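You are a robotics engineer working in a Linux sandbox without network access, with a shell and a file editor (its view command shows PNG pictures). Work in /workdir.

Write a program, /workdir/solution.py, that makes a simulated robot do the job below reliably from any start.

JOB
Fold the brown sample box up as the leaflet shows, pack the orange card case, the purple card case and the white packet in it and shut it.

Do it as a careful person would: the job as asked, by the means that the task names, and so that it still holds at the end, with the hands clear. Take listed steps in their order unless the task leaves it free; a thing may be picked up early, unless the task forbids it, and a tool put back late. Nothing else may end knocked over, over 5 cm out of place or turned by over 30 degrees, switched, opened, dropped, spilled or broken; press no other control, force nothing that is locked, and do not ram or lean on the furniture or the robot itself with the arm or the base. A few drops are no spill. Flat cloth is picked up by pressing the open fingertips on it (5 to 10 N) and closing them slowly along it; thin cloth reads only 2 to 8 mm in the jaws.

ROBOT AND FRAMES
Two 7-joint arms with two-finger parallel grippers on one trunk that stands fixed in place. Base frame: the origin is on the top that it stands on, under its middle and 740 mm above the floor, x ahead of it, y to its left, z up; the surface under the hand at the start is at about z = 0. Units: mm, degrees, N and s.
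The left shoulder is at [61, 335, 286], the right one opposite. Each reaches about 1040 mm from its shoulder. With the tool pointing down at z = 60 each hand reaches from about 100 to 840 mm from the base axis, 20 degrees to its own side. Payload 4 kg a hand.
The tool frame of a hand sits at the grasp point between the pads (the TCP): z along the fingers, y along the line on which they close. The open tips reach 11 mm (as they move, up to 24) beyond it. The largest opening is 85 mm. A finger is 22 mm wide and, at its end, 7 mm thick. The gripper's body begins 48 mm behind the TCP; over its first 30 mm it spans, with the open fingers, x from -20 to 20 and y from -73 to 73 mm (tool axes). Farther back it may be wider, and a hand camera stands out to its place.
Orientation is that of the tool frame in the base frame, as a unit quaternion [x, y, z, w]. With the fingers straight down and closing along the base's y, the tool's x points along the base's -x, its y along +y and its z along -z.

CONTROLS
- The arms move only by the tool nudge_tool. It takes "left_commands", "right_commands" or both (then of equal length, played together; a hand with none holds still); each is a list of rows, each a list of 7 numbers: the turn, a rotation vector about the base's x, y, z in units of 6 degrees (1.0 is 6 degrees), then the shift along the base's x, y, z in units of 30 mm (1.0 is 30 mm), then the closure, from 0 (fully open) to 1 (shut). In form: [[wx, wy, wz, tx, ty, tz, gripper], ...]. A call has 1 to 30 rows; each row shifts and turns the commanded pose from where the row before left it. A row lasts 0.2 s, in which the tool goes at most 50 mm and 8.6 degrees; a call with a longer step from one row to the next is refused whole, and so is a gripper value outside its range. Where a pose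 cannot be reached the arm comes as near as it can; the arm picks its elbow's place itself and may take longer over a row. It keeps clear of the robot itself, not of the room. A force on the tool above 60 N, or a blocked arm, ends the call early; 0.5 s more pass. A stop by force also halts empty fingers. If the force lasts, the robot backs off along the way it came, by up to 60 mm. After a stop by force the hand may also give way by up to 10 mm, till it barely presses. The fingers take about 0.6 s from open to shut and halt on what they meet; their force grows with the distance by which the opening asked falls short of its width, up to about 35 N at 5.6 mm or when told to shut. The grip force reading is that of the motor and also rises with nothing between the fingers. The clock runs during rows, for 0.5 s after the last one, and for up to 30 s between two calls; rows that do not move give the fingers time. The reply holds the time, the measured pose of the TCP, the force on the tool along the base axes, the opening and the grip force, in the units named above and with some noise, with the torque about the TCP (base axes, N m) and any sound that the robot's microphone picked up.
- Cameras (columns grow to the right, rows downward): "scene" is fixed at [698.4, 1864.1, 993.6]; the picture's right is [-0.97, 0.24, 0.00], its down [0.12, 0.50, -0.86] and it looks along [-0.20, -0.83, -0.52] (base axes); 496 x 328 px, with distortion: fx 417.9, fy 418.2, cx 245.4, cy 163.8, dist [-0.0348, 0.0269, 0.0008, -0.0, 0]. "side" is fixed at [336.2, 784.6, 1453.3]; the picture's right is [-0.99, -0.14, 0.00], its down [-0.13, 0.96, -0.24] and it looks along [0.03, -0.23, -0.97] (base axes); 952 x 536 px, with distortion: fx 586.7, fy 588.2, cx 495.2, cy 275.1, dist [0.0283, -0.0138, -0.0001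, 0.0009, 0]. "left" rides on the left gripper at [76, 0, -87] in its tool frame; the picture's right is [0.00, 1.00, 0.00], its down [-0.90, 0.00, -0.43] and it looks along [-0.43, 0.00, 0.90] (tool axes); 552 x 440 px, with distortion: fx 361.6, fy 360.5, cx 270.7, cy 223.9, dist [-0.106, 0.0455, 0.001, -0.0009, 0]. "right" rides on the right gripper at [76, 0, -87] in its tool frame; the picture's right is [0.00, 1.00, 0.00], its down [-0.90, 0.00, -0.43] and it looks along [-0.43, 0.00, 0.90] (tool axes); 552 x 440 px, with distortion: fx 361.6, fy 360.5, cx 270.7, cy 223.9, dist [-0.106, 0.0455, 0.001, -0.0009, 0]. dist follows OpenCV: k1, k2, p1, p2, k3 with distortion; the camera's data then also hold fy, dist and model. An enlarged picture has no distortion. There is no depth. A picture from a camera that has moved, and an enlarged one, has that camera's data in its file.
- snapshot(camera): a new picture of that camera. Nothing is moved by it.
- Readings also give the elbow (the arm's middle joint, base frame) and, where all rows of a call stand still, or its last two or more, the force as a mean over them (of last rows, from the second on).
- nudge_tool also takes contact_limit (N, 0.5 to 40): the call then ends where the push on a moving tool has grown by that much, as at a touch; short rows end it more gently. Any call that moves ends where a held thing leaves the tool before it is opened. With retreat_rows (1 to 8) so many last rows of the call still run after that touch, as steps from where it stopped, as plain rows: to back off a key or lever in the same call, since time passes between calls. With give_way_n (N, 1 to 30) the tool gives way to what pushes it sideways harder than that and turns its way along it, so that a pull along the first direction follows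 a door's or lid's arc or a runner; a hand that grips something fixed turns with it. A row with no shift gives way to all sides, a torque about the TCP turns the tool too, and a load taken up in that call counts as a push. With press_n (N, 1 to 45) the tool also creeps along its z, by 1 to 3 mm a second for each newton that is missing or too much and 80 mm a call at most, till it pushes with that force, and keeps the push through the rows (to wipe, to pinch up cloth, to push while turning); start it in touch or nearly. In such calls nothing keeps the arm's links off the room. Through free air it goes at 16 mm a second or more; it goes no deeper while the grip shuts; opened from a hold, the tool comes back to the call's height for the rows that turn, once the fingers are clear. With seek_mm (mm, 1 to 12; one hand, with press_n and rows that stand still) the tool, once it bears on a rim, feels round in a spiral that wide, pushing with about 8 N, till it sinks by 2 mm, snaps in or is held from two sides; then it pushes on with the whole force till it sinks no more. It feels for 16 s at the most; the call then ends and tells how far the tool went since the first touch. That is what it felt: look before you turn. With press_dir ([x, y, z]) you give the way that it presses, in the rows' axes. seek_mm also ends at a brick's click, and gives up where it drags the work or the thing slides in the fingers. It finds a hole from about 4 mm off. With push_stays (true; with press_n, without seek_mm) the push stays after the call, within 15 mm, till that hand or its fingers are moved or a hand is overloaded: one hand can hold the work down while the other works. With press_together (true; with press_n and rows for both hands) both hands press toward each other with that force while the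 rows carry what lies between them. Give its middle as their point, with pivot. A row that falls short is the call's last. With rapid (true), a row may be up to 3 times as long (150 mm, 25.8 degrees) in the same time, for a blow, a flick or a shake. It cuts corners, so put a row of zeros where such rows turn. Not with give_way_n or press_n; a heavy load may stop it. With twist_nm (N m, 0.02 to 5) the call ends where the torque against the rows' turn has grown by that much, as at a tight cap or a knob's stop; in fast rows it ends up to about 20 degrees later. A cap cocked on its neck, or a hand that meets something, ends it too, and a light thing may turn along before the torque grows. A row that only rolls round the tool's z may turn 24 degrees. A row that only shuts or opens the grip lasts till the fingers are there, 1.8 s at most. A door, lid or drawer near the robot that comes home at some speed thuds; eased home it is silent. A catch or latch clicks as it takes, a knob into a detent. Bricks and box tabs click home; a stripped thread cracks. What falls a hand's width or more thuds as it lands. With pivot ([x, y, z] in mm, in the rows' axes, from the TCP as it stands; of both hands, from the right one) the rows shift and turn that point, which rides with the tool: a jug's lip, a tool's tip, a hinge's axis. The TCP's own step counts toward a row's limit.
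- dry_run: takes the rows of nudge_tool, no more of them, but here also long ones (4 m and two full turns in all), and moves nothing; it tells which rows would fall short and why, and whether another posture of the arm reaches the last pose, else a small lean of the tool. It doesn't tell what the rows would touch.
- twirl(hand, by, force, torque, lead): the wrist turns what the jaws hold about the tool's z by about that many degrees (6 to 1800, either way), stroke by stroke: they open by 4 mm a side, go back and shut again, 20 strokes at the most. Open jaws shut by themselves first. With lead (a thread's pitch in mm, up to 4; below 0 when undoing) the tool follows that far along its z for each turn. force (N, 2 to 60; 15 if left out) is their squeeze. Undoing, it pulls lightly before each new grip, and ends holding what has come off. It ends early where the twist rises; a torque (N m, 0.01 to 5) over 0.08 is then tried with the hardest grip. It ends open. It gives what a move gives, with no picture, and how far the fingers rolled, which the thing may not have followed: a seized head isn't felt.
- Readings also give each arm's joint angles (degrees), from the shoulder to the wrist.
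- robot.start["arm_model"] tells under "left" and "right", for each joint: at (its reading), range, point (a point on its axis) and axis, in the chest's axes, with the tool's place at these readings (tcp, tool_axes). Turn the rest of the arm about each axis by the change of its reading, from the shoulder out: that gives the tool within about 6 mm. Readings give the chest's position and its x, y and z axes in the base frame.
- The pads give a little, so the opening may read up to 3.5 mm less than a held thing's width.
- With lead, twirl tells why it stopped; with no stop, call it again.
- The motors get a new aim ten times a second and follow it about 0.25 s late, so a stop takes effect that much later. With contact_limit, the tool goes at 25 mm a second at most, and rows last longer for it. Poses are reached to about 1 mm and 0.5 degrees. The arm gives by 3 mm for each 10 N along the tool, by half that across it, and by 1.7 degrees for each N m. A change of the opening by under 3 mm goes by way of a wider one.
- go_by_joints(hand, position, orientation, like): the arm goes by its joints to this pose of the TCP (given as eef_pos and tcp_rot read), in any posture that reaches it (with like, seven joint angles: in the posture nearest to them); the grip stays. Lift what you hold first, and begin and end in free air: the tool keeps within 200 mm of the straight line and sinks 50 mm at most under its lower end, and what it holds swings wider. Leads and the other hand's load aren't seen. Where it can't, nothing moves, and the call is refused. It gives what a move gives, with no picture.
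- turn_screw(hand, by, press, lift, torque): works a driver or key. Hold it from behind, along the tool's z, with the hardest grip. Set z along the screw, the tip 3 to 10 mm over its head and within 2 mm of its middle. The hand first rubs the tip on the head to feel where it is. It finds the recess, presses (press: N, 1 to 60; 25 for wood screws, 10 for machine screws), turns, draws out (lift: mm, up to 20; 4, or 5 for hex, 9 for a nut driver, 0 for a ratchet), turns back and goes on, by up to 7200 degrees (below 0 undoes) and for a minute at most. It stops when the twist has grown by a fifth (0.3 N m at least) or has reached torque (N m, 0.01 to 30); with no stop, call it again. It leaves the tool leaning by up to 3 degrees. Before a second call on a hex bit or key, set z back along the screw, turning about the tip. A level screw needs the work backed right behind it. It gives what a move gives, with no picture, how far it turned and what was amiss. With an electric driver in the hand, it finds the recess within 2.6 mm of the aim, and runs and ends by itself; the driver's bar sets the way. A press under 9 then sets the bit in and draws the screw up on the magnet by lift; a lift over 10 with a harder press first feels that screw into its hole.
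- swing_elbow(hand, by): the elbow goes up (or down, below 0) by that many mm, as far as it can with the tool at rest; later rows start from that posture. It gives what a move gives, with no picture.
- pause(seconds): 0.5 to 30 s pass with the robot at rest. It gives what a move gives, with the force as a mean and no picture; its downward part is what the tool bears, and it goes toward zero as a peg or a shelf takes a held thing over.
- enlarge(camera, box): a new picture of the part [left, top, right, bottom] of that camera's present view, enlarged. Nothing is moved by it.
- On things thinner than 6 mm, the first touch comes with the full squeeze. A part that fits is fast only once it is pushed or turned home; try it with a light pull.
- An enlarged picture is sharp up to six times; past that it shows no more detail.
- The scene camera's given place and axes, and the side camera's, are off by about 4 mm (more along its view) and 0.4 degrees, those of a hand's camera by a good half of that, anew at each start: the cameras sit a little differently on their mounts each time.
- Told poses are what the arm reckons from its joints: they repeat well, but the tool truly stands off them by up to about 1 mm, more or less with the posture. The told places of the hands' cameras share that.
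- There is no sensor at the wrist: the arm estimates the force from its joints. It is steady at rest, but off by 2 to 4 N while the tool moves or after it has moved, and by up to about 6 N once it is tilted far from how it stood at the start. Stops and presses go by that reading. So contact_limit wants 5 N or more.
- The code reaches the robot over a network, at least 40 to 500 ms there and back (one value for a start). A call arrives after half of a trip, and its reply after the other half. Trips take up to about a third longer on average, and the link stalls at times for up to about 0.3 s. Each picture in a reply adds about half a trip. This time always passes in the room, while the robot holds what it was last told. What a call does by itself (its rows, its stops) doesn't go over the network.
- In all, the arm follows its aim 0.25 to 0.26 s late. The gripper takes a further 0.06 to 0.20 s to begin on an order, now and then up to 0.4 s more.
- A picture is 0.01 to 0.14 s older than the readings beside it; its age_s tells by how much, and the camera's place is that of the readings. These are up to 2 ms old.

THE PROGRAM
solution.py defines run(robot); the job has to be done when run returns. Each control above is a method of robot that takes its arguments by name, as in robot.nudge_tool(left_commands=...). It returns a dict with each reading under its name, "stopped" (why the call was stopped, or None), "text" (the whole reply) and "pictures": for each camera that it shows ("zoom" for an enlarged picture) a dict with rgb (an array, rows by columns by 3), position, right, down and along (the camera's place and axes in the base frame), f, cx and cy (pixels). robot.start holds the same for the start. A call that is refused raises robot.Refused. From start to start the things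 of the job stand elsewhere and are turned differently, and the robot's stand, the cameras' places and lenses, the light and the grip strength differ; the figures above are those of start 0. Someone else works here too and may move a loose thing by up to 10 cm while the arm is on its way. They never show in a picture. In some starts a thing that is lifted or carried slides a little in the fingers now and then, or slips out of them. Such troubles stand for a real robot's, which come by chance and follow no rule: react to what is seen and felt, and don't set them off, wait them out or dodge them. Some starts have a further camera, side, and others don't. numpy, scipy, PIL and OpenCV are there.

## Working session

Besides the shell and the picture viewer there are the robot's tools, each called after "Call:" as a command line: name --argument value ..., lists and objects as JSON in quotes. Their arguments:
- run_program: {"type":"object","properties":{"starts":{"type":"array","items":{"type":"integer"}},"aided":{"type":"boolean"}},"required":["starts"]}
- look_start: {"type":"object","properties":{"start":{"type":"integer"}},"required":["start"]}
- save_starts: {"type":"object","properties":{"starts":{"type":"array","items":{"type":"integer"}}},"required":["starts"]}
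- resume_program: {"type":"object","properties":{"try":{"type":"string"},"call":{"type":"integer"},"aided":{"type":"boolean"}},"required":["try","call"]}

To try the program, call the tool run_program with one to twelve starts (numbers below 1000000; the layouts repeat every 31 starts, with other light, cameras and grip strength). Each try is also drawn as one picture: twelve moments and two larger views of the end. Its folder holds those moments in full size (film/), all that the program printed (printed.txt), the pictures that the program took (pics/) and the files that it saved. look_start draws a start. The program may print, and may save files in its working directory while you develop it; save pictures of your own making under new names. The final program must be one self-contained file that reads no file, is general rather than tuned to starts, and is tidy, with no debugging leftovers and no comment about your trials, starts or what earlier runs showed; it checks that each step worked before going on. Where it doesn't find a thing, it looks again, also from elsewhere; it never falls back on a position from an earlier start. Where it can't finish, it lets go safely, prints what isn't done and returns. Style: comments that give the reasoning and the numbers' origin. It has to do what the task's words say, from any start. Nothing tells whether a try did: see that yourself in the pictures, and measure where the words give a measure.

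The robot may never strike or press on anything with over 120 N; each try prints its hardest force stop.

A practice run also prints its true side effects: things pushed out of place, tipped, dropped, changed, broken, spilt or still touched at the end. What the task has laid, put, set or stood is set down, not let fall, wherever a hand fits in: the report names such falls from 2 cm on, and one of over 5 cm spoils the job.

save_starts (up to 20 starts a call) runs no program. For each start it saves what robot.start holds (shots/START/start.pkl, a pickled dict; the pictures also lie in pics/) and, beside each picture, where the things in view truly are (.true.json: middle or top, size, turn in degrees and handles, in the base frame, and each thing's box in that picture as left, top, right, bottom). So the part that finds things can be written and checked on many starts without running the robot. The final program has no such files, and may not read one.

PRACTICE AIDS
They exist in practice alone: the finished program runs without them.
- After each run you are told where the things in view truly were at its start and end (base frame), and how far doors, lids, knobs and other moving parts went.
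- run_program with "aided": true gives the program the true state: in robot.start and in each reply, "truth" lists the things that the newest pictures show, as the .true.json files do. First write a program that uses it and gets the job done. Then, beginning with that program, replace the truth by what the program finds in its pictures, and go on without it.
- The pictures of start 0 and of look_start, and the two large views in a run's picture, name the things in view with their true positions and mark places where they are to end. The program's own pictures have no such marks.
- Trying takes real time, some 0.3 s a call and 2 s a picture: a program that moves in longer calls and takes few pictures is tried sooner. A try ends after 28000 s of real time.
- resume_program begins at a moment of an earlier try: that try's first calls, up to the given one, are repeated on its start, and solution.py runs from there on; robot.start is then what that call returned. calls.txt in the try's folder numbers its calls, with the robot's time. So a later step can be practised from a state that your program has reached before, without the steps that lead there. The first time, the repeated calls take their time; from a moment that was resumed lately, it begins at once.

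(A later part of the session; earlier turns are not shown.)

```bash
cd /workdir && cat src/e_plan.py src/f_strokes.py | head -c 29500
```

```text
# ---------------------------------------------------------------- sharing a fold between the hands

HOVER = 75.0                     # height of the fingertips before and after a stroke
AMPLE = 35.0                     # more clearance than this counts for nothing


def rating(free, awkward):
    """A clearance, less a cost for leaning and rolling the tool that counts where room is ample."""
    return free - awkward * np.clip(free / AMPLE, 0, 1)


def key_poses(way):
    """A few poses that stand for a path when its clearance is reckoned."""
    traits = np.array([[*pose.tcp, *(100 * pose.axes.ravel()), *pose.push] for pose in way])
    chosen, apart = [], np.full(len(way), math.inf)
    for i in range(len(way)):
        if apart[i] > 32 or i == len(way) - 1:
            chosen.append(way[i])
            apart = np.minimum(apart, np.linalg.norm(traits - traits[i], axis=1))
    return chosen


class Paths:
    """The key poses of several paths in the box's frame, as arrays."""

    def __init__(self, ways):
        keys = [key_poses(way) for way in ways]
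        self.owner = np.repeat(np.arange(len(keys)), [len(poses) for poses in keys])
        self.firsts = np.flatnonzero(np.diff(self.owner, prepend=-1))
        self.tcp, self.axes, self.tip, self.push = (np.array([getattr(pose, name) for poses in keys for pose in poses])
                                                    for name in ("tcp", "axes", "tip", "push"))
        self.gap = max(pose.gap for poses in keys for pose in poses)

    def reach(self, hand, box, room, least):
        """For the paths on which this hand keeps that much freedom: {number: (freedom, awkwardness, the arm's balls)}"""
        tcp, axes = box.point(self.tcp), box.axes @ self.axes
        # Fingers that come down beside the table would catch on its edge.
        on_table = np.where(self.tip[:, 2] < CARD, -outside(tcp, room.table) - 5, AMPLE)
        free = np.min([arm_posture(hand, tcp, axes)[2], strength(hand, tcp, self.push), on_table], axis=0)
        kept = (np.minimum.reduceat(free, self.firsts) > least)[self.owner]
        if not kept.any():
            return {}
        balls = arm_shape(hand, tcp[kept], axes[kept], self.gap)[0]
        free[kept] = np.minimum(free[kept], room.gaps(balls))
        free = np.minimum.reduceat(free, self.firsts)
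        rolls = wrap(bearing(axes[self.firsts, :, 0]) - bearing(tcp[self.firsts] - SHOULDER[hand]))
        return {i: (free[i], 0.02 * abs(rolls[i]), balls[self.owner[kept] == i]) for i in np.flatnonzero(free > least)}


def thinned(balls):
    """One ball of each group that nearly coincides."""
    balls = balls.reshape(-1, 4)
    return balls[np.unique(np.round(balls / 12) @ (1e6, 1e3, 1, 1e9), return_index=True)[1]]


def pressing_pose(point, axes):
    """The shut fingers touching a level face at this point."""
    return Pose.of_tip(point + tip_extent(axes, Z) * Z, axes)


LEANS = [np.zeros(3)] + [size * level(side) for size in (14, 28, 40) for side in range(0, 360, 45)]
HOLDING_TOOLS = np.array([downward(camera, lean) for camera in range(0, 360, 45) for lean in LEANS])


class Share:
    """Which hand works, where the other one presses, and the paths that they take in turn."""

    def __init__(self, score, worker=None, hold=None, legs=()):
        self.score, self.worker, self.hold, self.legs = score, worker, hold, legs


class Stroke:
    """One fold, in the box's frame. `ways` are the paths that the working hand may take, `holds` the
    points where the other one may pin the box with its `push`. `stages` are the folds on the way,
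    `leaves` those that it should leave, and `least` those that must be reached, in their sum.
    `clicks` is the number of tabs that must have been heard to go home."""

    def __init__(self, name, folds, ways, holds, push, stages, leaves, least, clicks=0):
        self.name, self.ways, self.leaves, self.least, self.clicks = name, ways, leaves, least, clicks
        self.paths, self.push = Paths(ways), np.array(push, float)
        self.tips = np.repeat(np.array(holds, float), len(HOLDING_TOOLS), axis=0)
        self.axes = np.tile(HOLDING_TOOLS, (len(holds), 1, 1))
        self.tcp = self.tips + 4 * Z - tip_reach(0) * self.axes[:, :, 2]
        self.leaning = 0.2 * np.degrees(np.arccos(-self.axes[:, 2, 2]))

        # How clear each hold is of the card and of the working hand does not depend on the box's place.
        holding = hand_balls(self.tcp, self.axes)
        box = Box(0, 0, 0, folds).lid_down() if holds[0][1] > HALF_Y else Box(0, 0, 0, folds)
        card = np.vstack([box.folded(stage).cloud() for stage in stages])
        clear = gaps(holding[:, :GRIPPER], thinned(as_balls(card[card[:, 2] > CARD + 6]))) + 15
        working = hand_balls(self.paths.tcp, self.paths.axes, self.paths.gap)
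        self.clear = [np.minimum(clear, gaps(holding, thinned(working[self.paths.owner == i])) + 8) for i in range(len(ways))]

    def done(self, folds, clicks):
        return sum(folds[name] - angle for name, angle in self.least.items()) >= 0 and clicks >= self.clicks

    def share(self, box, room, held=None, least=0.0, enough=math.inf):
        """The roomiest way to do it that scores above `least`, or the first one that scores `enough`.
        `held` is (hand, pose) of a hold that may be kept."""
        best = Share(least)
        for worker in HANDS:
            holder = OTHER[worker]
            paths = self.paths.reach(worker, box, room, best.score)
            if not paths:
                continue
            tcp, axes = box.point(self.tcp), box.axes @ self.axes
            freedom = strength(holder, tcp, self.push)
            if freedom.max() <= best.score:
                continue
            freedom = np.minimum(freedom, arm_posture(holder, tcp, axes)[2])
            awkward = self.leaning + 0.02 * np.abs(wrap(bearing(axes[:, :, 0]) - bearing(tcp - SHOULDER[holder])))
            if held and held[0] == holder:
                # A hold that stays keeps the box where it was measured.
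                apart = np.linalg.norm(box.point(self.tips) - held[1].tip, axis=1) + 100 * np.abs(axes - held[1].axes).max(axis=(1, 2))
                awkward[apart < 15] -= 8
            for i, (free, cost, balls) in sorted(paths.items(), key=lambda path: -rating(*path[1][:2])):
                frees = np.minimum(np.minimum(freedom, self.clear[i]), free)
                hope = rating(frees, awkward + cost)
                order = np.argsort(-hope)[:np.count_nonzero(hope > best.score)]
                # The likeliest holds first, then a sample of the rest.
                for batch in (order[:24], order[24::max(1, len(order) // (72 if enough < math.inf else 400))]):
                    if len(batch) and hope[batch[0]] > best.score:
                        holding = arm_shape(holder, tcp[batch], axes[batch])[0]
                        scores = rating(np.min([frees[batch], room.gaps(holding), gaps(holding, thinned(balls)) + 8], axis=0), awkward[batch] + cost)
                        if scores.max() > best.score:
                            hold = batch[scores.argmax()]
                            best = Share(scores.max(), worker, pressing_pose(self.tips[hold], self.axes[hold]), [self.ways[i]])
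                            if best.score >= enough:
                                return best
        return best if best.worker else Share(0.0)


class Duet:
    """A fold in which the hands take turns. `leading` and `answering` are the choices for each,
    as lists of paths; an answer begins with the pose that pins the box, clear of the `stage`."""

    def __init__(self, name, leading, answering, push, stage):
        self.name, self.push, self.stage = name, np.array(push, float), stage
        self.parts = [(choices, Paths(sum(choices, []))) for choices in (leading, answering)]

    @staticmethod
    def choices(hand, part, box, room, least):
        choices, paths = part
        reach = paths.reach(hand, box, room, least)
        for number, legs in enumerate(choices):
            found = [reach.get(number * len(legs) + i) for i in range(len(legs))]
            if all(found):
                yield [balls for _, _, balls in found], min(free for free, _, _ in found), found[0][1], legs

    def share(self, box, room, held=None, least=0.0, enough=math.inf):
        best = Share(least)
        card = box.folded(self.stage).cloud()
        card = as_balls(card[card[:, 2] > WALL + 15])
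        for worker in HANDS:
            leads = list(self.choices(worker, self.parts[0], box, room, best.score))
            answers = [(balls, min(free, gaps(balls[0][:, :GRIPPER], card).min() + 20), cost, legs)
                       for balls, free, cost, legs in self.choices(OTHER[worker], self.parts[1], box, room, best.score)] if leads else []
            pairs = [(min(lead[1], answer[1]), lead[2] + answer[2], lead, answer) for lead in leads for answer in answers]
            for free, cost, lead, answer in sorted(pairs, key=lambda pair: -rating(*pair[:2])):
                turns = [answer[0][0], *itertools.chain(*zip(lead[0], answer[0][1:]))]
                for waiting, moving in zip(turns, turns[1:]):
                    if rating(free, cost) > best.score:
                        free = min(free, gaps(moving, waiting[-1]).min() + 8)
                if rating(free, cost) > best.score:
                    best = Share(rating(free, cost), worker, answer[3][0][0], list(itertools.chain(*zip(lead[3], answer[3][1:]))))
                    if best.score >= enough:
                        return best
        return best if best.worker else Share(0.0)



# ---------------------------------------------------------------- the folding strokes (box frame)

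def facing_pose(point, facing, axes, push=NO_PUSH):
    """The shut fingers, touching this point with the rim that looks along `facing`."""
    facing = unit(facing - axes[:, 2] * (axes[:, 2] @ facing))
    return Pose.of_tip(point - tip_extent(axes, facing) * facing, axes, push=push)


def linked(corners):
    """A path through (pose, mm per row) pairs."""
    way = [corners[0][0]]
    for pose, step in corners[1:]:
        way += between(way[-1], pose, step)
    return way


def lifting_way(hinge, away, length, torque, push, rest, axes, handed):
    """Raises a panel that lies flat. No finger gets under it, so one corner of the fingertips
    pushes on the cut edge and lifts it a few mm by friction while the tool rolls. That leaves the
    other corner below the edge; a small twist hands the edge over to that corner's flank, from
    which it cannot slip off. `torque` (N mm) is what the crease takes, `handed` is 1 or -1."""
    width = 2 * tip_extent(axes, np.cross(Z, away))
    overlap = 5.5
    roll, twist = np.degrees(np.arcsin(overlap / width)), np.degrees(np.arcsin(1.8 / width))
    handover = np.degrees(np.arcsin((overlap + 0.045 * length) / length))

    def at(angle, force, rolled, twisted, below):
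        radial, square = cos(angle) * away + sin(angle) * Z, cos(angle) * Z - sin(angle) * away
        tool = turn(handed * rolled * roll * away) @ turn(handed * twisted * twist * Z) @ axes
        corner = hinge + length * radial + CARD / 2 * (Z - square) + (tip_extent(tool, Z) - below) * Z
        bending = torque / length * np.interp(angle, (0, 15, 22, 45), (0, 1, 1, 0.65))
        return facing_pose(corner, -away, tool, bending * square - force * radial)

    if length * sin(rest) > 12:
        # The edge stands high enough for the flank to meet it at once.
        touch = at(min(rest, 90), 0, 0, 0, 9)
        beside = touch.shifted((12 + length / 15) * away)
        way = linked([(beside.lifted_to(max(HOVER, beside.tip[2] + 30)), 0), (beside, 25), (touch, 8)])
        return way + [at(angle, push * np.interp(angle, (18, 60), (1, 0)), 0, 0, 9) for angle in np.arange(90, rest, -6)[::-1]]

    # The fingers bear lightly on the table till the push has built up, or they would ride over the edge.
    pushing = at(0, push, 0, 1, 0)
    beside = pushing.shifted(7 * away)
    way = linked([(beside.lifted_to(HOVER), 0), (beside.lifted_to(12), 32), (beside.pushing(-3 * Z), 5), (pushing.pushing(-2 * away - 3 * Z), 3),
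                  (pushing.pushing(pushing.push - 3 * Z), 3), (pushing, 2)])
    way += [at(handover * t, push, t, 1, overlap * t) for t in (0.25, 0.5, 0.75, 1)]
    way += [at(handover, push, 1, twisted, overlap) for twisted in (1, 0.3, -0.3, -1)]
    for angle in np.linspace(handover, 90, 13 + int(length / 20))[1:]:
        fading = np.interp(angle, (25, 65), (1, 0))
        way.append(at(angle, push * np.interp(angle, (18, 60), (1, 0)), fading, -fading, np.interp(angle, (42, 90), (overlap, overlap + 1.5))))
    return way


def overfolding_way(hinge, away, radius, end, force, axes, presses):
    """Presses a standing panel on inward to `end` degrees and lets it come back, so many times."""
    def at(angle, push):
        outward = sin(angle) * away - cos(angle) * Z
        face = hinge + CARD / 2 * (Z + outward) + radius * (cos(angle) * away + sin(angle) * Z)
        return facing_pose(face, -away, axes, -push * outward)

    way = [at(angle, force) for angle in np.linspace(98, end, round((end - 90) / 8))]
    way = (way + [way[-1]] * 2 + [at(angle, 0) for angle in np.arange(end - 20, 60, -20)] + [at(84, 0)]) * presses
    return way[:-1] + between(way[-2], way[-2].shifted(6 * away).lifted_to(HOVER), 30)


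def square_tools(away):
    """Upright tools that meet an edge with a flat face of the fingers, for either way of rolling."""
    return [(downward(bearing(away) + quarter), handed) for quarter in (0, 90, 180, 270) for handed in (1, -1)]


def flap_ways(hinge, away, length, torque, push, rest, end, force, presses=1):
    return [lifting_way(hinge, away, length, torque, push, rest, axes, handed)
            + overfolding_way(hinge, away, length - 7, end, force, axes, presses)
            for axes, handed in square_tools(away)]


def braced(press, away):
    """The holding hand's push. The table grips with 0.42 of it; leaning on the box with a quarter
    of it, against the other hand's push to come, makes that 0.67."""
    return press * (0.25 * away - Z)


def side_stroke(side, folds):
    """A crease springs back to about 0.63 * (furthest angle - 20 degrees), and a little less far with
    each press. The ears, bent back by the floor, stop a side near 150 degrees; three presses leave
    it nearly upright, as the roll needs it. Past upright an ear would catch in a slot."""
    s, name = SIDES[side], side + " side"
    ways = flap_ways(np.array([s * HALF_X, 0, 0]), s * X, WALL, 220, 12, folds[name], 165, 8, 3 if folds[name] < 70 else 1)
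    holds = [(s * x, y, CARD) for x in (-55, -20, 15) for y in (-25, 0, 25)]
    return Stroke(name, folds, ways, holds, braced(28, s * X), [{name: 90}, {name: 137}],
                  {name: 87, side + " front ear": -35, side + " back ear": -35}, {name: 81})


def ear_stroke(side, end, folds):
    """The fingers sweep round the ear's crease, which leans with the side, to 160 degrees."""
    s, e = SIDES[side], {"front": -1, "back": 1}[end]
    name = f"{side} {end} ear"
    lean = folds[side + " side"]
    height = 16.0

    def way(axes):
        def at(angle):
            box = Box(0, 0, 0, {side + " side": lean, name: angle})
            low, top = box.on_panel(name, [(s * 125, e * (EAR_Y + 34)), (s * 164.7, e * (EAR_Y + 34))], 0)
            low = low + (top - low) * np.clip((height - low[2]) / (top[2] - low[2]), 0, 1)
            outward = unit(-box.placing(name)[0][:, 2] * (1, 1, 0))
            touched = max(low, top, key=lambda point: point @ outward)
            return facing_pose(touched * (1, 1, 0) + height * Z, -outward, axes)

        first = min(folds[name], 30)
        beside = at(first).shifted(s * 14 * X)
        path = linked([(beside.lifted_to(HOVER), 0), (beside, 25), (beside, 8), (at(first), 8)])
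        path += [at(angle) for angle in np.arange(160, first, -10)[::-1]] + [at(160)] * 2 + [at(angle) for angle in (135, 110, 85, 65)]
        return path + between(path[-1], path[-1].lifted_to(HOVER), 30)

    holds = [(s * x, -e * y, CARD) for x in (-70, -35, 0) for y in (-25, 0, 25)]
    holds += [(x, y, CARD) for x in (-60, 0, 60) for y in (95, 160)]
    return Stroke(name, folds, [way(downward(camera)) for camera in range(0, 360, 45)], holds, -18 * Z, [{name: 90}],
                  {name: 80, side + " side": lean - 8 * (end == "front")}, {name: 64})


def on_inner_wall(x, wall, top, inner, radius):
    """A point of the inner wall's outer face, `radius` from its crease, and the outward normal there."""
    box = Box(0, 0, 0, {"front wall": wall, "wall top": top, "inner wall": inner})
    return box.on_panel("inner wall", (x, FRONT_CREASE - TOP - radius), 0), -box.placing("inner wall")[0][:, 2]


def kinking_way(x, axes):
    """Pushes the upright panel on. The sides stop the front wall near 98 degrees, so the wall
    top's crease yields. Going further would jam the panel on the ears; the hand leaves instead."""
    way = []
    for folds in ((83, 12, 11), (89, 12, 11), (95, 13, 12), (98, 19, 13), (98, 26, 14), (98, 34, 14), (98, 42, 14), (98, 50, 14)):
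        face, outward = on_inner_wall(x, *folds, 35)
        way.append(facing_pose(face, Y, axes, -9 * outward))
    last = way[-1].shifted(0 * Z)
    return way + linked([(way[-1], 0), (last.shifted(14 * Z - 5 * Y), 8), (last.shifted(32 * Z - 35 * Y), 12), (last.shifted(55 * Z - 65 * Y), 20)])


def front_wall_stroke(folds):
    """Front wall, wall top and inner wall go up as one panel, by the edge between the tabs."""
    rest = folds["front wall"] + (folds["wall top"] + folds["inner wall"]) / 2
    ways = [lifting_way(np.array([x, -HALF_Y, 0]), -Y, WALL + TOP + INNER, 400, 13, rest, axes, handed) + kinking_way(x, axes)
            for x in (-25, 0, 25) for axes, handed in square_tools(-Y) if abs(axes[1, 1]) > 0.5]
    holds = [(x, y, CARD) for x in (-70, -35, 0, 35, 70) for y in (15, 35)]
    return Stroke("front wall", folds, ways, holds, braced(33, -Y), [{"front wall": 90}], {"front wall": 52, "wall top": 20}, {"front wall": 44, "wall top": 10})


def rolling_way(wall, roll, camera):
    """The fingertips' end face carries the inner wall's edge over, with the front wall kept near
    70 degrees, till the panel lies level on the ears. Pressed down there, it tips over their top
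    edge and draws the front wall up. It is pushed home against them, and a press on the wall top
    clicks the tabs into their slots."""
    def at(tip, push, lean):
        return Pose.of_tip(np.array(tip, float), downward(camera, lean * Y), push=push)

    def on_edge(wall, slope, push, lean):
        top = min(slope - wall - 10, 95)
        return at(on_inner_wall(0, wall, top, slope - wall - top, INNER + np.interp(slope, (120, 170), (0.5, 5.5)))[0], push, lean)

    first = wall + roll
    if first < 205:
        touch = on_edge(wall, first, NO_PUSH, np.interp(first, (110, 190), (-12, 15)))
        way = linked([(touch.shifted(25 * Z), 0), (touch.shifted(4 * Z), 12), (touch.pushing((0, 2, -11)), 4)])
        for slope in np.arange(178, first + 4, -8)[::-1]:
            way.append(on_edge(np.interp(slope, (min(first + 15, 149), 150, 178), (wall, 72, 70)), slope,
                               (0, np.interp(slope, (90, 150, 180), (5, 2, -2)), np.interp(slope, (90, 140), (-11, -8))),
                               np.interp(slope, (110, 190), (-12, 15))))
    else:
        way = linked([(at((0, -32, HOVER), NO_PUSH, 15), 0), (at((0, -32, 52), NO_PUSH, 15), 12)])
    # Places of the fingertips (y, z), forces (y, z) and lean as the panel gives way.
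    for y, z, outward, down, lean in ((-32, 47, 3, 10, 15), (-33, 42, 4, 16, 15), (-35, 36, 8, 19, 15), (-38, 29, 10, 12, 15),
                                      (-42, 20, 9, 4, 15), (-42, 5, 8, 5, 5)):
        way += between(way[-1], at((0, y, z), (0, -outward, -down), lean), 3.5)
    # The tabs scrape hard over the floor. So the panel is pushed at its very edge, and borne
    # upward till the tabs are over their slots.
    home = at((0, -54, 4.5), (0, -23, 5), 5)
    clear = at((0, -35, 16), NO_PUSH, 8)
    top = at((0, -67, WALL + CARD), NO_PUSH, 0)
    pressed = top.pushing(-28 * Z)
    return way + linked([(way[-1], 0), (home, 3.5), (home, 1), (home, 1), (home.pushing(-2 * Z), 4), (clear, 8),
                         (clear.lifted_to(66), 20), (top.shifted(18 * Z), 20), (top.shifted(2 * Z), 8), (pressed, 4), (pressed, 1),
                         (top.shifted(2 * Z), 7), (top.lifted_to(HOVER + 10), 20)])[1:]


def roll_stroke(folds):
    """The hold lies in line with the outward push, so that the box cannot turn about it."""
    ways = [rolling_way(folds["front wall"], folds["wall top"] + folds["inner wall"], camera) for camera in (90, -90)]
    holds = [(0, y, CARD) for y in (55, 95, 140, 185)]
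    squared = dict.fromkeys(("front wall", "wall top", "inner wall", "left side", "right side", "left front ear", "right front ear"), 90)
    return Stroke("inner wall", folds, ways, holds, (0, 12, -40), [{"front wall": 90}], squared, {"front wall": 80}, clicks=2)


def back_wall_stroke(folds):
    """Lifting the long lid would bend the wrong crease. So the back wall is pinned instead and the
    tray tipped up by a side: that breaks the wall's crease and leaves the lid's end off the table."""
    def tipped(pose, angle):
        hinge = np.array([0, HALF_Y, CARD / 2])
        return Pose.of_tip(hinge + turn(-angle * X) @ (pose.tip - hinge), turn(-angle * X) @ pose.axes)

    ways = []
    for s, camera, lean in itertools.product((-1, 1), (90, -90), (-30, -15)):
        grip = Pose.of_tip(np.array([s * HALF_X, -5, 20.0]), downward(camera, lean * Y))
        wide = grip.opened(30)
        arc = [tipped(grip, angle) for angle in np.arange(0, 55, 6)]
        ways.append(linked([(wide.lifted_to(HOVER), 0), (wide, 20)]) + [grip] * 4 + arc + arc[::-1] + [wide] * 3
                    + between(wide, wide.lifted_to(HOVER), 25))
    return Stroke("back wall", folds, ways, [(x, 102, CARD) for x in (-45, 0, 45)], -30 * Z, [{}],
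                  {"back wall": 9, "lid": 5}, {"back wall": 5, "lid": 2})


def wing_stroke(side, folds):
    """Pressed nearly flat on the lid, a wing comes to rest upright, as it must to pass inside the side."""
    s, name = SIDES[side], side + " lid wing"
    ways = flap_ways(np.array([s * LID_X, 197, 0]), s * X, FLAP, 200, 13, folds[name], 177, 5)
    holds = [(s * x, y, CARD) for x in (-55, -20, 15) for y in (170, 195, 220)]
    return Stroke(name, folds, ways, holds, braced(32, s * X), [{name: 90}], {name: 89}, {name: 85})


def flap_stroke(folds):
    """The box has no catch: the flap's spring against the inner wall is what keeps the lid down.
    So it is bent no further than tucking it in takes, and comes to rest near 50 degrees."""
    ways = flap_ways(np.array([0, FLAP_CREASE, 0]), Y, FLAP, 330, 17, folds["lid flap"], 106, 8.25)
    holds = [(x, y, CARD) for x in (-15, 0, 15) for y in (132, 150)]
    return Stroke("lid flap", folds, ways, holds, braced(36, Y), [{"lid flap": 90}], {"lid flap": 51}, {"lid flap": 38})


def behind_lid(wall, lid, axes):
    """The fingers pushing the lid on: with their flank on its end while it leans back over them,
    then with their rim on its outer face, ever nearer to the crease to leave the flap free."""
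    box = Box(0, 0, 0, {"back wall": wall, "lid": lid})
    upright = bearing(-axes[1:, 2])
    radius = np.interp(wall + lid, (upright, 110, 150), (LID - 12, 85, 70))
    end, spot = box.on_panel("lid", [(0, FLAP_CREASE + 1), (0, LID_CREASE + radius)], 0)
    point = end + min(13, end[2] - 8) * axes[:, 2] if wall + lid < upright else spot
    return facing_pose(point, -Y, axes, 220 / radius * box.placing("lid")[0][:, 2])


def raising_legs(folds, camera, lean):
    """One hand's part in shutting the box: it raises the back wall, brings the lid over, and then
    pins it beside its crease, which holds the box and takes the spring out of the lid."""
    wall, lid = folds["back wall"], folds["lid"]
    axes = downward(camera, lean * Y)
    touch = behind_lid(wall, lid, axes).pushing(NO_PUSH)
    beside = touch.shifted(32 * Y)          # beyond the flap, which overhangs the lid's end
    bent = max(lid, 15)
    rising = linked([(beside.lifted_to(max(HOVER, beside.tip[2]) + 25), 0), (beside, 25), (touch, 8)])
    rising += [behind_lid(angle, np.interp(angle, (wall, wall + 12), (lid, bent)), axes) for angle in np.arange(90, wall, -5.5)[::-1]]
    rising += [behind_lid(90, angle, axes) for angle in np.arange(57, bent, -5)[::-1]]
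    over = behind_lid(90, 63, axes)
    pin = facing_pose(Box(0, 0, 0, {"back wall": 90, "lid": 63}).on_panel("lid", (0, LID_CREASE + 11), 0), -Y, downward(camera))
    pinning = linked([(over, 0), (over.shifted(8 * Z + 5 * Y), 5), (pin.shifted(14 * Z + 3 * Y), 14), (pin.shifted(3 * Z), 5), (pin.pushing(-20 * Z), 4)])
    leaving = linked([(pin, 0), (pin.shifted(6 * Z), 4), (pin.shifted(50 * Z + 70 * Y), 25)])
    return [rising, [behind_lid(90, 60, axes), over], pinning, leaving]


def tucking_legs(folds, camera, lean):
    """The other hand's part: it pins the front wall, leaning out from under the flap, and stays till
    the lid is so low that the box cannot shoot away. Then it tucks the flap in and presses the lid flush."""
    axes = downward(camera, -15 * Y)

    def on_flap(lid, flap, force):
        box = Box(0, 0, 0, {"back wall": 90, "lid": lid, "lid flap": flap})
        return facing_pose(box.on_panel("lid flap", (0, FLAP_CREASE + 27), 0), Y, axes, -force * box.placing("lid")[0][:, 1])

    hold = pressing_pose(np.array([0, -69, WALL + CARD]), downward(camera, -lean * Y))
    rest = min(folds["lid flap"], 75)
    waiting = on_flap(57, rest, 0).shifted(18 * Z - 22 * Y)
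    off = linked([(hold, 0), (hold.shifted(4 * Z), 5), (hold.shifted(6 * Z - 48 * Y), 15), (waiting, 25)])
    touching = linked([(waiting, 0), (on_flap(63, rest, 0).shifted(9 * Z - 4 * Y), 12), (on_flap(64, rest + 3, 1), 4)])
    # The flap's edge clears the inner wall from 97 degrees on, as it comes level with the wall top.
    tucks = [on_flap(*state) for state in ((65, 78, 3), (66, 90, 4), (68, 98, 4), (72, 98, 4), (76, 97, 4))]
    free = tucks[-1].shifted(-13 * Y)
    lid = pressing_pose(np.array([0, -47, WALL + CARD + 0.5]), axes)
    tucking = linked([(touching[-1], 0), *((pose, 4) for pose in tucks), (free, 3), (free.shifted(45 * Z), 15),
                      (lid.shifted(47 * Z), 15), (lid.shifted(32 * Z), 10), (lid.shifted(15 * Z), 4)])
    flush, top = (pressing_pose(np.array([0, y, WALL + CARD + 0.5]), downward(camera)) for y in (-47, -68))
    pressing = linked([(tucking[-1], 0), (flush, 3), (flush, 1), (flush.shifted(9 * Z), 5), (top.shifted(9 * Z), 12), (top.shifted(2 * Z), 5)])
    pressing += linked([(pressing[-1], 0), (top.pushing(-24 * Z), 4), (top.shifted(3 * Z), 6), (top.shifted(50 * Z), 20)])
    return [[hold], off, touching, tucking, pressing]


def closing_duet(folds):
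    cameras = range(0, 360, 45)
    return Duet("lid", [raising_legs(folds, camera, lean) for lean in (20, 5) for camera in cameras],
                [tucking_legs(folds, camera, lean) for lean in (30, 42) for camera in cameras],
                -30 * Z, {"back wall": 90, "lid": 57})


# The leaflet's steps up to the packing.
STEPS = ([functools.partial(side_stroke, side) for side in SIDES]
         + [functools.partial(ear_stroke, side, "front") for side in SIDES] + [front_wall_stroke, roll_stroke]
         + [functools.partial(ear_stroke, side, "back") for side in SIDES] + [back_wall_stroke]
         + [functools.partial(wing_stroke, side) for side in SIDES] + [flap_stroke])
SHUT = {"back wall": 88, "lid": 92, "lid flap": 87}
```

```bash
cd /workdir && cat src/e_plan.py src/f_strokes.py | tail -c +29501; cat src/f_tmove.py
```

```text
# ---------------------------------------------------------------- where to put things

ROOMY = 12.0                     # a stroke with this score leaves enough margin for the arms' sway
ENOUGH = 7.0                     # with this score it is still done where the box lies
BLANK_MIDDLE = np.array([0.0, 60.0, 0.0])


@functools.cache
def tipped_tools(leans):
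    """Tools that close along a frame's x and lean in the plane of their pads."""
    return [(downward(camera, lean * Y), 0.3 * abs(lean)) for camera in (90, -90) for lean in leans]


def best_grip(hand, grips, frames, room, gap):
    """Of grips (pose in a thing's frame, awkwardness), the roomiest for a thing that takes all
    these frames in turn. Returns its score and the grip."""
    tcp, axes, awkward = (np.array(values) for values in zip(*[(grip.tcp, grip.axes, awkward) for grip, awkward in grips]))
    tcp = np.stack([frame.point(tcp) for frame in frames], axis=1)
    axes = np.stack([frame.axes @ axes for frame in frames], axis=1)
    free = np.minimum(arm_posture(hand, tcp.reshape(-1, 3), axes.reshape(-1, 3, 3))[2].reshape(len(grips), -1).min(axis=1), AMPLE)
    kept = free > 0
    if not kept.any():
        return free.max(), None
    free[kept] = np.minimum(free[kept], room.gaps(arm_shape(hand, tcp[kept], axes[kept], gap)[0]).reshape(kept.sum(), -1).min(axis=1))
    scores = rating(free, awkward)
    return scores.max(), grips[scores.argmax()][0]


def wall_grips(box):
    """The pads on a standing side, low enough to hold it and with the knuckles above it."""
    return [(Pose.of_tip(np.array([s * HALF_X, y, 16.0]), axes), awkward + 0.03 * abs(y))
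            for side, s in SIDES.items() if box.folds[side + " side"] > 40
            for y in (-30, 0, 30) for axes, awkward in tipped_tools((0, -18, 18, -32, 32))]


@functools.cache
def dragging_grips():
    """The shut fingertips on the floor. They grip the card better than the table does (0.6 against
    0.42), so that the flat blank follows them, though it does not turn with them."""
    return [(pressing_pose(np.array([x, y, CARD]), downward(camera, lean)), 0.3 * np.linalg.norm(lean) + 0.03 * abs(y))
            for x in (-80, 0, 80) for y in (0, 180) for camera in range(0, 360, 90) for lean in LEANS[:1] + LEANS[9:17]]


def item_grips(item, leans=(0, -15, 15, -30, 30), across=0):
    """The pads low on an item's sides (`across` 0) or ends (1)."""
    tools = [(turn(90 * across * Z) @ axes, awkward) for axes, awkward in tipped_tools(leans)]
    return [(Pose.of_tip((5 + tip_extent(axes, Z)) * Z, axes, item.size[across]), awkward) for axes, awkward in tools]


def packing_choices(item, box, taken):
    """An item's possible places in the box, and its grips. The cases lie left and right, with room
    for the knuckles toward the sides. The packet goes between them, so it is held by its ends."""
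    if item.name == "white packet":
        spots, grips = [(0, 6)], item_grips(item, (0, -15, 15), 1)
    else:
        spots, grips = [(-63, 2), (63, 2)], item_grips(item, (0, -15, 15))
    points = [box.point((*spot, CARD)) for spot in spots]
    return [Item(item.name, *point[:2], box.yaw + half, CARD) for point in points for half in (0, 180)
            if all(np.linalg.norm(other.origin - point) > 40 for other in taken)], grips


def packed(item, box):
    """Whether an item lies on the floor of the folded box, clear of where the wings and the flap come down."""
    corners = box.local(item.point(grid((-0.5, 0.5), (-0.5, 0.5)).reshape(-1, 3) * item.size))
    return box.folds["inner wall"] > 60 and bool(np.all((corners[:, :2] > (-113, -55)) & (corners[:, :2] < (113, 65))))


class Packing:
    """Stands for the packing and the shutting among the strokes, since the packed box is not slid."""
    name = "packing"

    def __init__(self, folds):
        self.closing = closing_duet(folds)

    def share(self, box, room, held=None, least=0.0, enough=math.inf):
        scores = [self.closing.share(box, room, None, least, enough).score]
        for name in list(SIZES)[1:] if scores[0] else []:
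            places, grips = packing_choices(Item(name, 0, 0, 0), box, [])
            scores += [max(best_grip(hand, grips, [place], room, FULL_GAP)[0] for hand in HANDS) for place in places[::2]]
        return Share(min(scores))


def sliding(box, target, bow, count):
    """The box's places on its way to the target, turning by the difference of their yaws;
    its middle swings aside by the vector `bow`."""
    start, end = box.point(BLANK_MIDDLE), target.point(BLANK_MIDDLE)
    places = []
    for t in np.linspace(0, 1, count + 1):
        yaw = box.yaw + wrap(target.yaw - box.yaw) * t
        middle = start + (end - start) * t + bow * sin(180 * t)
        places.append(box.at(*(middle - BLANK_MIDDLE[1] * level(yaw + 90))[:2], yaw))
    return places


class Slide:
    """A hand, its grip on the box, and the way by which it takes the box to a target. `hand` is None
    where there is no way clear of the room and of the `fixed` items."""

    def __init__(self, box, target, room, fixed=()):
        self.target, self.hand = target, None
        grips = wall_grips(box) or dragging_grips()
        if max(best_grip(hand, grips, [box, target], room, 40)[0] for hand in HANDS) < ENOUGH:
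            return
        # Flat card that lies under one of the robot's feet has to come out from there.
        beneath = room.floor_gaps(box.cloud()).min() < 10
        for self.bow in [0 * X] + [size * level(side) for size in (40, 90) for side in range(0, 360, 45)]:
            self.places = sliding(box, target, self.bow, 10)
            clouds = np.array([place.cloud() for place in self.places])
            clear = room.floor_gaps(clouds, beneath).min(axis=1)
            inside = -outside(np.array([place.point(BLANK_MIDDLE) for place in self.places]), room.table)
            if (np.all(clear >= min(clear[0] - 5, 20)) and inside.min() > min(inside[0] - 1, 100)
                    and not any(map(self.sweeps, fixed))):
                score, self.grip, hand = max(((*best_grip(hand, grips, self.places, room, 40), hand) for hand in HANDS), key=lambda plan: plan[0])
                self.hand = hand if score > ENOUGH else None
                return

    def sweeps(self, item):
        return in_the_way(item, self.places, 10) or in_the_way(item, [self.target], 40)


def distance_to(points, boxes):
    """How far points are from under the card, with the box in any of these places."""
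    return gaps(as_balls(points * (1, 1, 0))[:, None], thinned(as_balls(np.vstack([box.cloud() for box in boxes]) * (1, 1, 0))))


def in_the_way(item, boxes, margin):
    return distance_to(item.balls()[:, :3], boxes).min() < margin + 10


FOOTING = np.array([(s * x, y, 0) for s in (-1, 1) for x, y in ((HALF_X, -HALF_Y), (LID_X, FLAP_CREASE))])


def well_placed(box, room, margin=0.0):
    """Whether the floor and the lid lie on the table and the card is clear of all that stands there."""
    return outside(box.point(FOOTING), room.table).max() < -margin and room.floor_gaps(box.cloud()).min() > 25 + margin


def first_move(box, room, strokes, fixed=()):
    """Which of the sides' strokes to begin with, and the drag to the nearest place where it has room (None: here).
    That side is then the handle by which the box can be slid and turned."""
    shifts = grid(*[np.arange(-200, 201, 20)] * 2).reshape(-1, 3)
    for wanted in (1.4 * ROOMY, ROOMY, ENOUGH):
        for shift in shifts[np.argsort(dot(shifts, shifts))]:
            place = box.at(*(box.origin + shift)[:2], box.yaw)
            scores = [stroke.share(place, room, least=wanted if shift.any() else ENOUGH).score for stroke in strokes]
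            for i in np.argsort(scores)[::-1][:np.count_nonzero(scores)]:
                if max(best_grip(hand, wall_grips(place.folded(strokes[i].leaves)), [place], room, 40)[0] for hand in HANDS) > ROOMY:
                    slide = Slide(box, place, room, fixed) if shift.any() else None
                    if not slide or slide.hand:
                        return i, slide
    raise Trouble("no room to begin with a side")


class Itinerary:
    """Finds the places to which the box is slid so that each step has room."""

    def __init__(self, room, steps):
        self.room, self.agenda = room, []
        folds = Box(0, 0, 0).folds
        for step in steps:
            self.agenda.append((step(folds), folds))
            folds = {**folds, **self.agenda[-1][0].leaves}
        self.agenda.append((Packing(folds), folds))
        spots = np.random.default_rng(1).uniform((100, -560, -180), (680, 560, 180), (60000, 3))
        footings = (spots * (1, 1, 0))[:, None] + np.vstack([FOOTING, BLANK_MIDDLE]) @ turn(np.outer(spots[:, 2], Z)).transpose(0, 2, 1)
        self.spots = spots[(outside(footings, room.table).max(axis=1) < 0) & (room.floor_gaps(footings).min(axis=1) > 25)][:6000]
        self.suits = functools.cache(self.suits)

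    def suits(self, step, spot):
        stroke, folds = self.agenda[step]
        place = Box(*self.spots[spot], folds)
        return well_placed(place, self.room) and stroke.share(place, self.room, least=ROOMY, enough=ROOMY).score > ROOMY

    def next_slide(self, box, first, fixed=()):
        """The slide to the nearest place where the most steps from `first` on can be done in a row,
        and their number. If no such place is in reach, a slide toward one."""
        def costs(frame):
            return np.linalg.norm(self.spots[:, :2] - frame.origin[:2], axis=1) / 60 + np.abs(wrap(self.spots[:, 2] - frame.yaw)) / 20

        best, count, beyond, failures = None, 0, None, 0
        for spot in np.argsort(costs(box)):
            if first + count == len(self.agenda) or failures > 60:
                break
            # The furthest step is asked first: it is the one that other places failed at.
            if all(self.suits(step, spot) for step in range(first + count, first - 1, -1)):
                slide = Slide(box, box.at(*self.spots[spot]), self.room, fixed)
                beyond = beyond or slide.target
                failures += not slide.hand
                while slide.hand and first + count < len(self.agenda) and self.suits(first + count, spot):
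                    best, count = slide, count + 1
        if beyond and not best:
            nearer = np.flatnonzero(costs(beyond) < 0.7 * costs(beyond)[costs(box).argmin()])
            halfway = (box.at(*self.spots[spot]) for spot in nearer[np.argsort(np.maximum(costs(box), costs(beyond))[nearer])])
            slides = (Slide(box, place, self.room, fixed) for place in halfway if well_placed(place, self.room))
            best = next((slide for slide in itertools.islice(slides, 100) if slide.hand), None)
        return best, count

    def slides(self, box, first, fixed=()):
        """The slides from here to the end of the job, as far as they can be foreseen."""
        slides = []
        while first < len(self.agenda) and len(slides) < 8:
            slide, count = self.next_slide(box, first, fixed)
            if slide is None:
                break
            slides.append(slide)
            first += count
            box = slide.target.folded(self.agenda[min(first, len(self.agenda) - 1)][1])
        return slides


def parking_place(item, hand, room, boxes, later, others, givers=()):
    """A free spot to which this hand can take an item: clear of the box in all the places `boxes`, if
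    possible also in the `later` ones, and in reach of the `givers`. Returns a score, the item there and the grip."""
    spots = grid(np.arange(-380, 900, 35), np.arange(-900, 901, 35)).reshape(-1, 3)
    reach = np.array([np.linalg.norm((spots - SHOULDER[one])[:, :2], axis=1) for one in (hand, *givers)])
    spots = spots[(outside(spots, room.table) < -75) & (room.floor_gaps(spots) > 90) & (reach.min(0) > 250) & (reach.max(0) < 720)]
    if not len(spots) or best_grip(hand, item_grips(item), [item], room, FULL_GAP)[0] <= 0:
        return -1, None, None
    free = distance_to(spots, boxes) - 110
    for other in others:
        free = np.minimum(free, np.linalg.norm(spots - other.origin, axis=1) - 125)
    costs = np.linalg.norm(spots - item.origin, axis=1) + (600 * (distance_to(spots, later) < 110) if later else 0)
    for i in sorted(np.flatnonzero(free > 0), key=lambda i: costs[i])[:80]:
        swing = bearing(spots[i] - SHOULDER[hand]) - bearing(item.origin - SHOULDER[hand])
        for twist in (0, -45, 45):
            parked = Item(item.name, *spots[i, :2], item.yaw + swing + twist)
            if best_grip(hand, item_grips(parked), [parked], room, FULL_GAP)[0] > 2 * ROOMY:
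                score, grip = best_grip(hand, item_grips(item), [item, parked], room, FULL_GAP)
                if score > 0:
                    return 100 + min(score, ROOMY) - costs[i] / 30, parked, grip
    return -1, None, None
```

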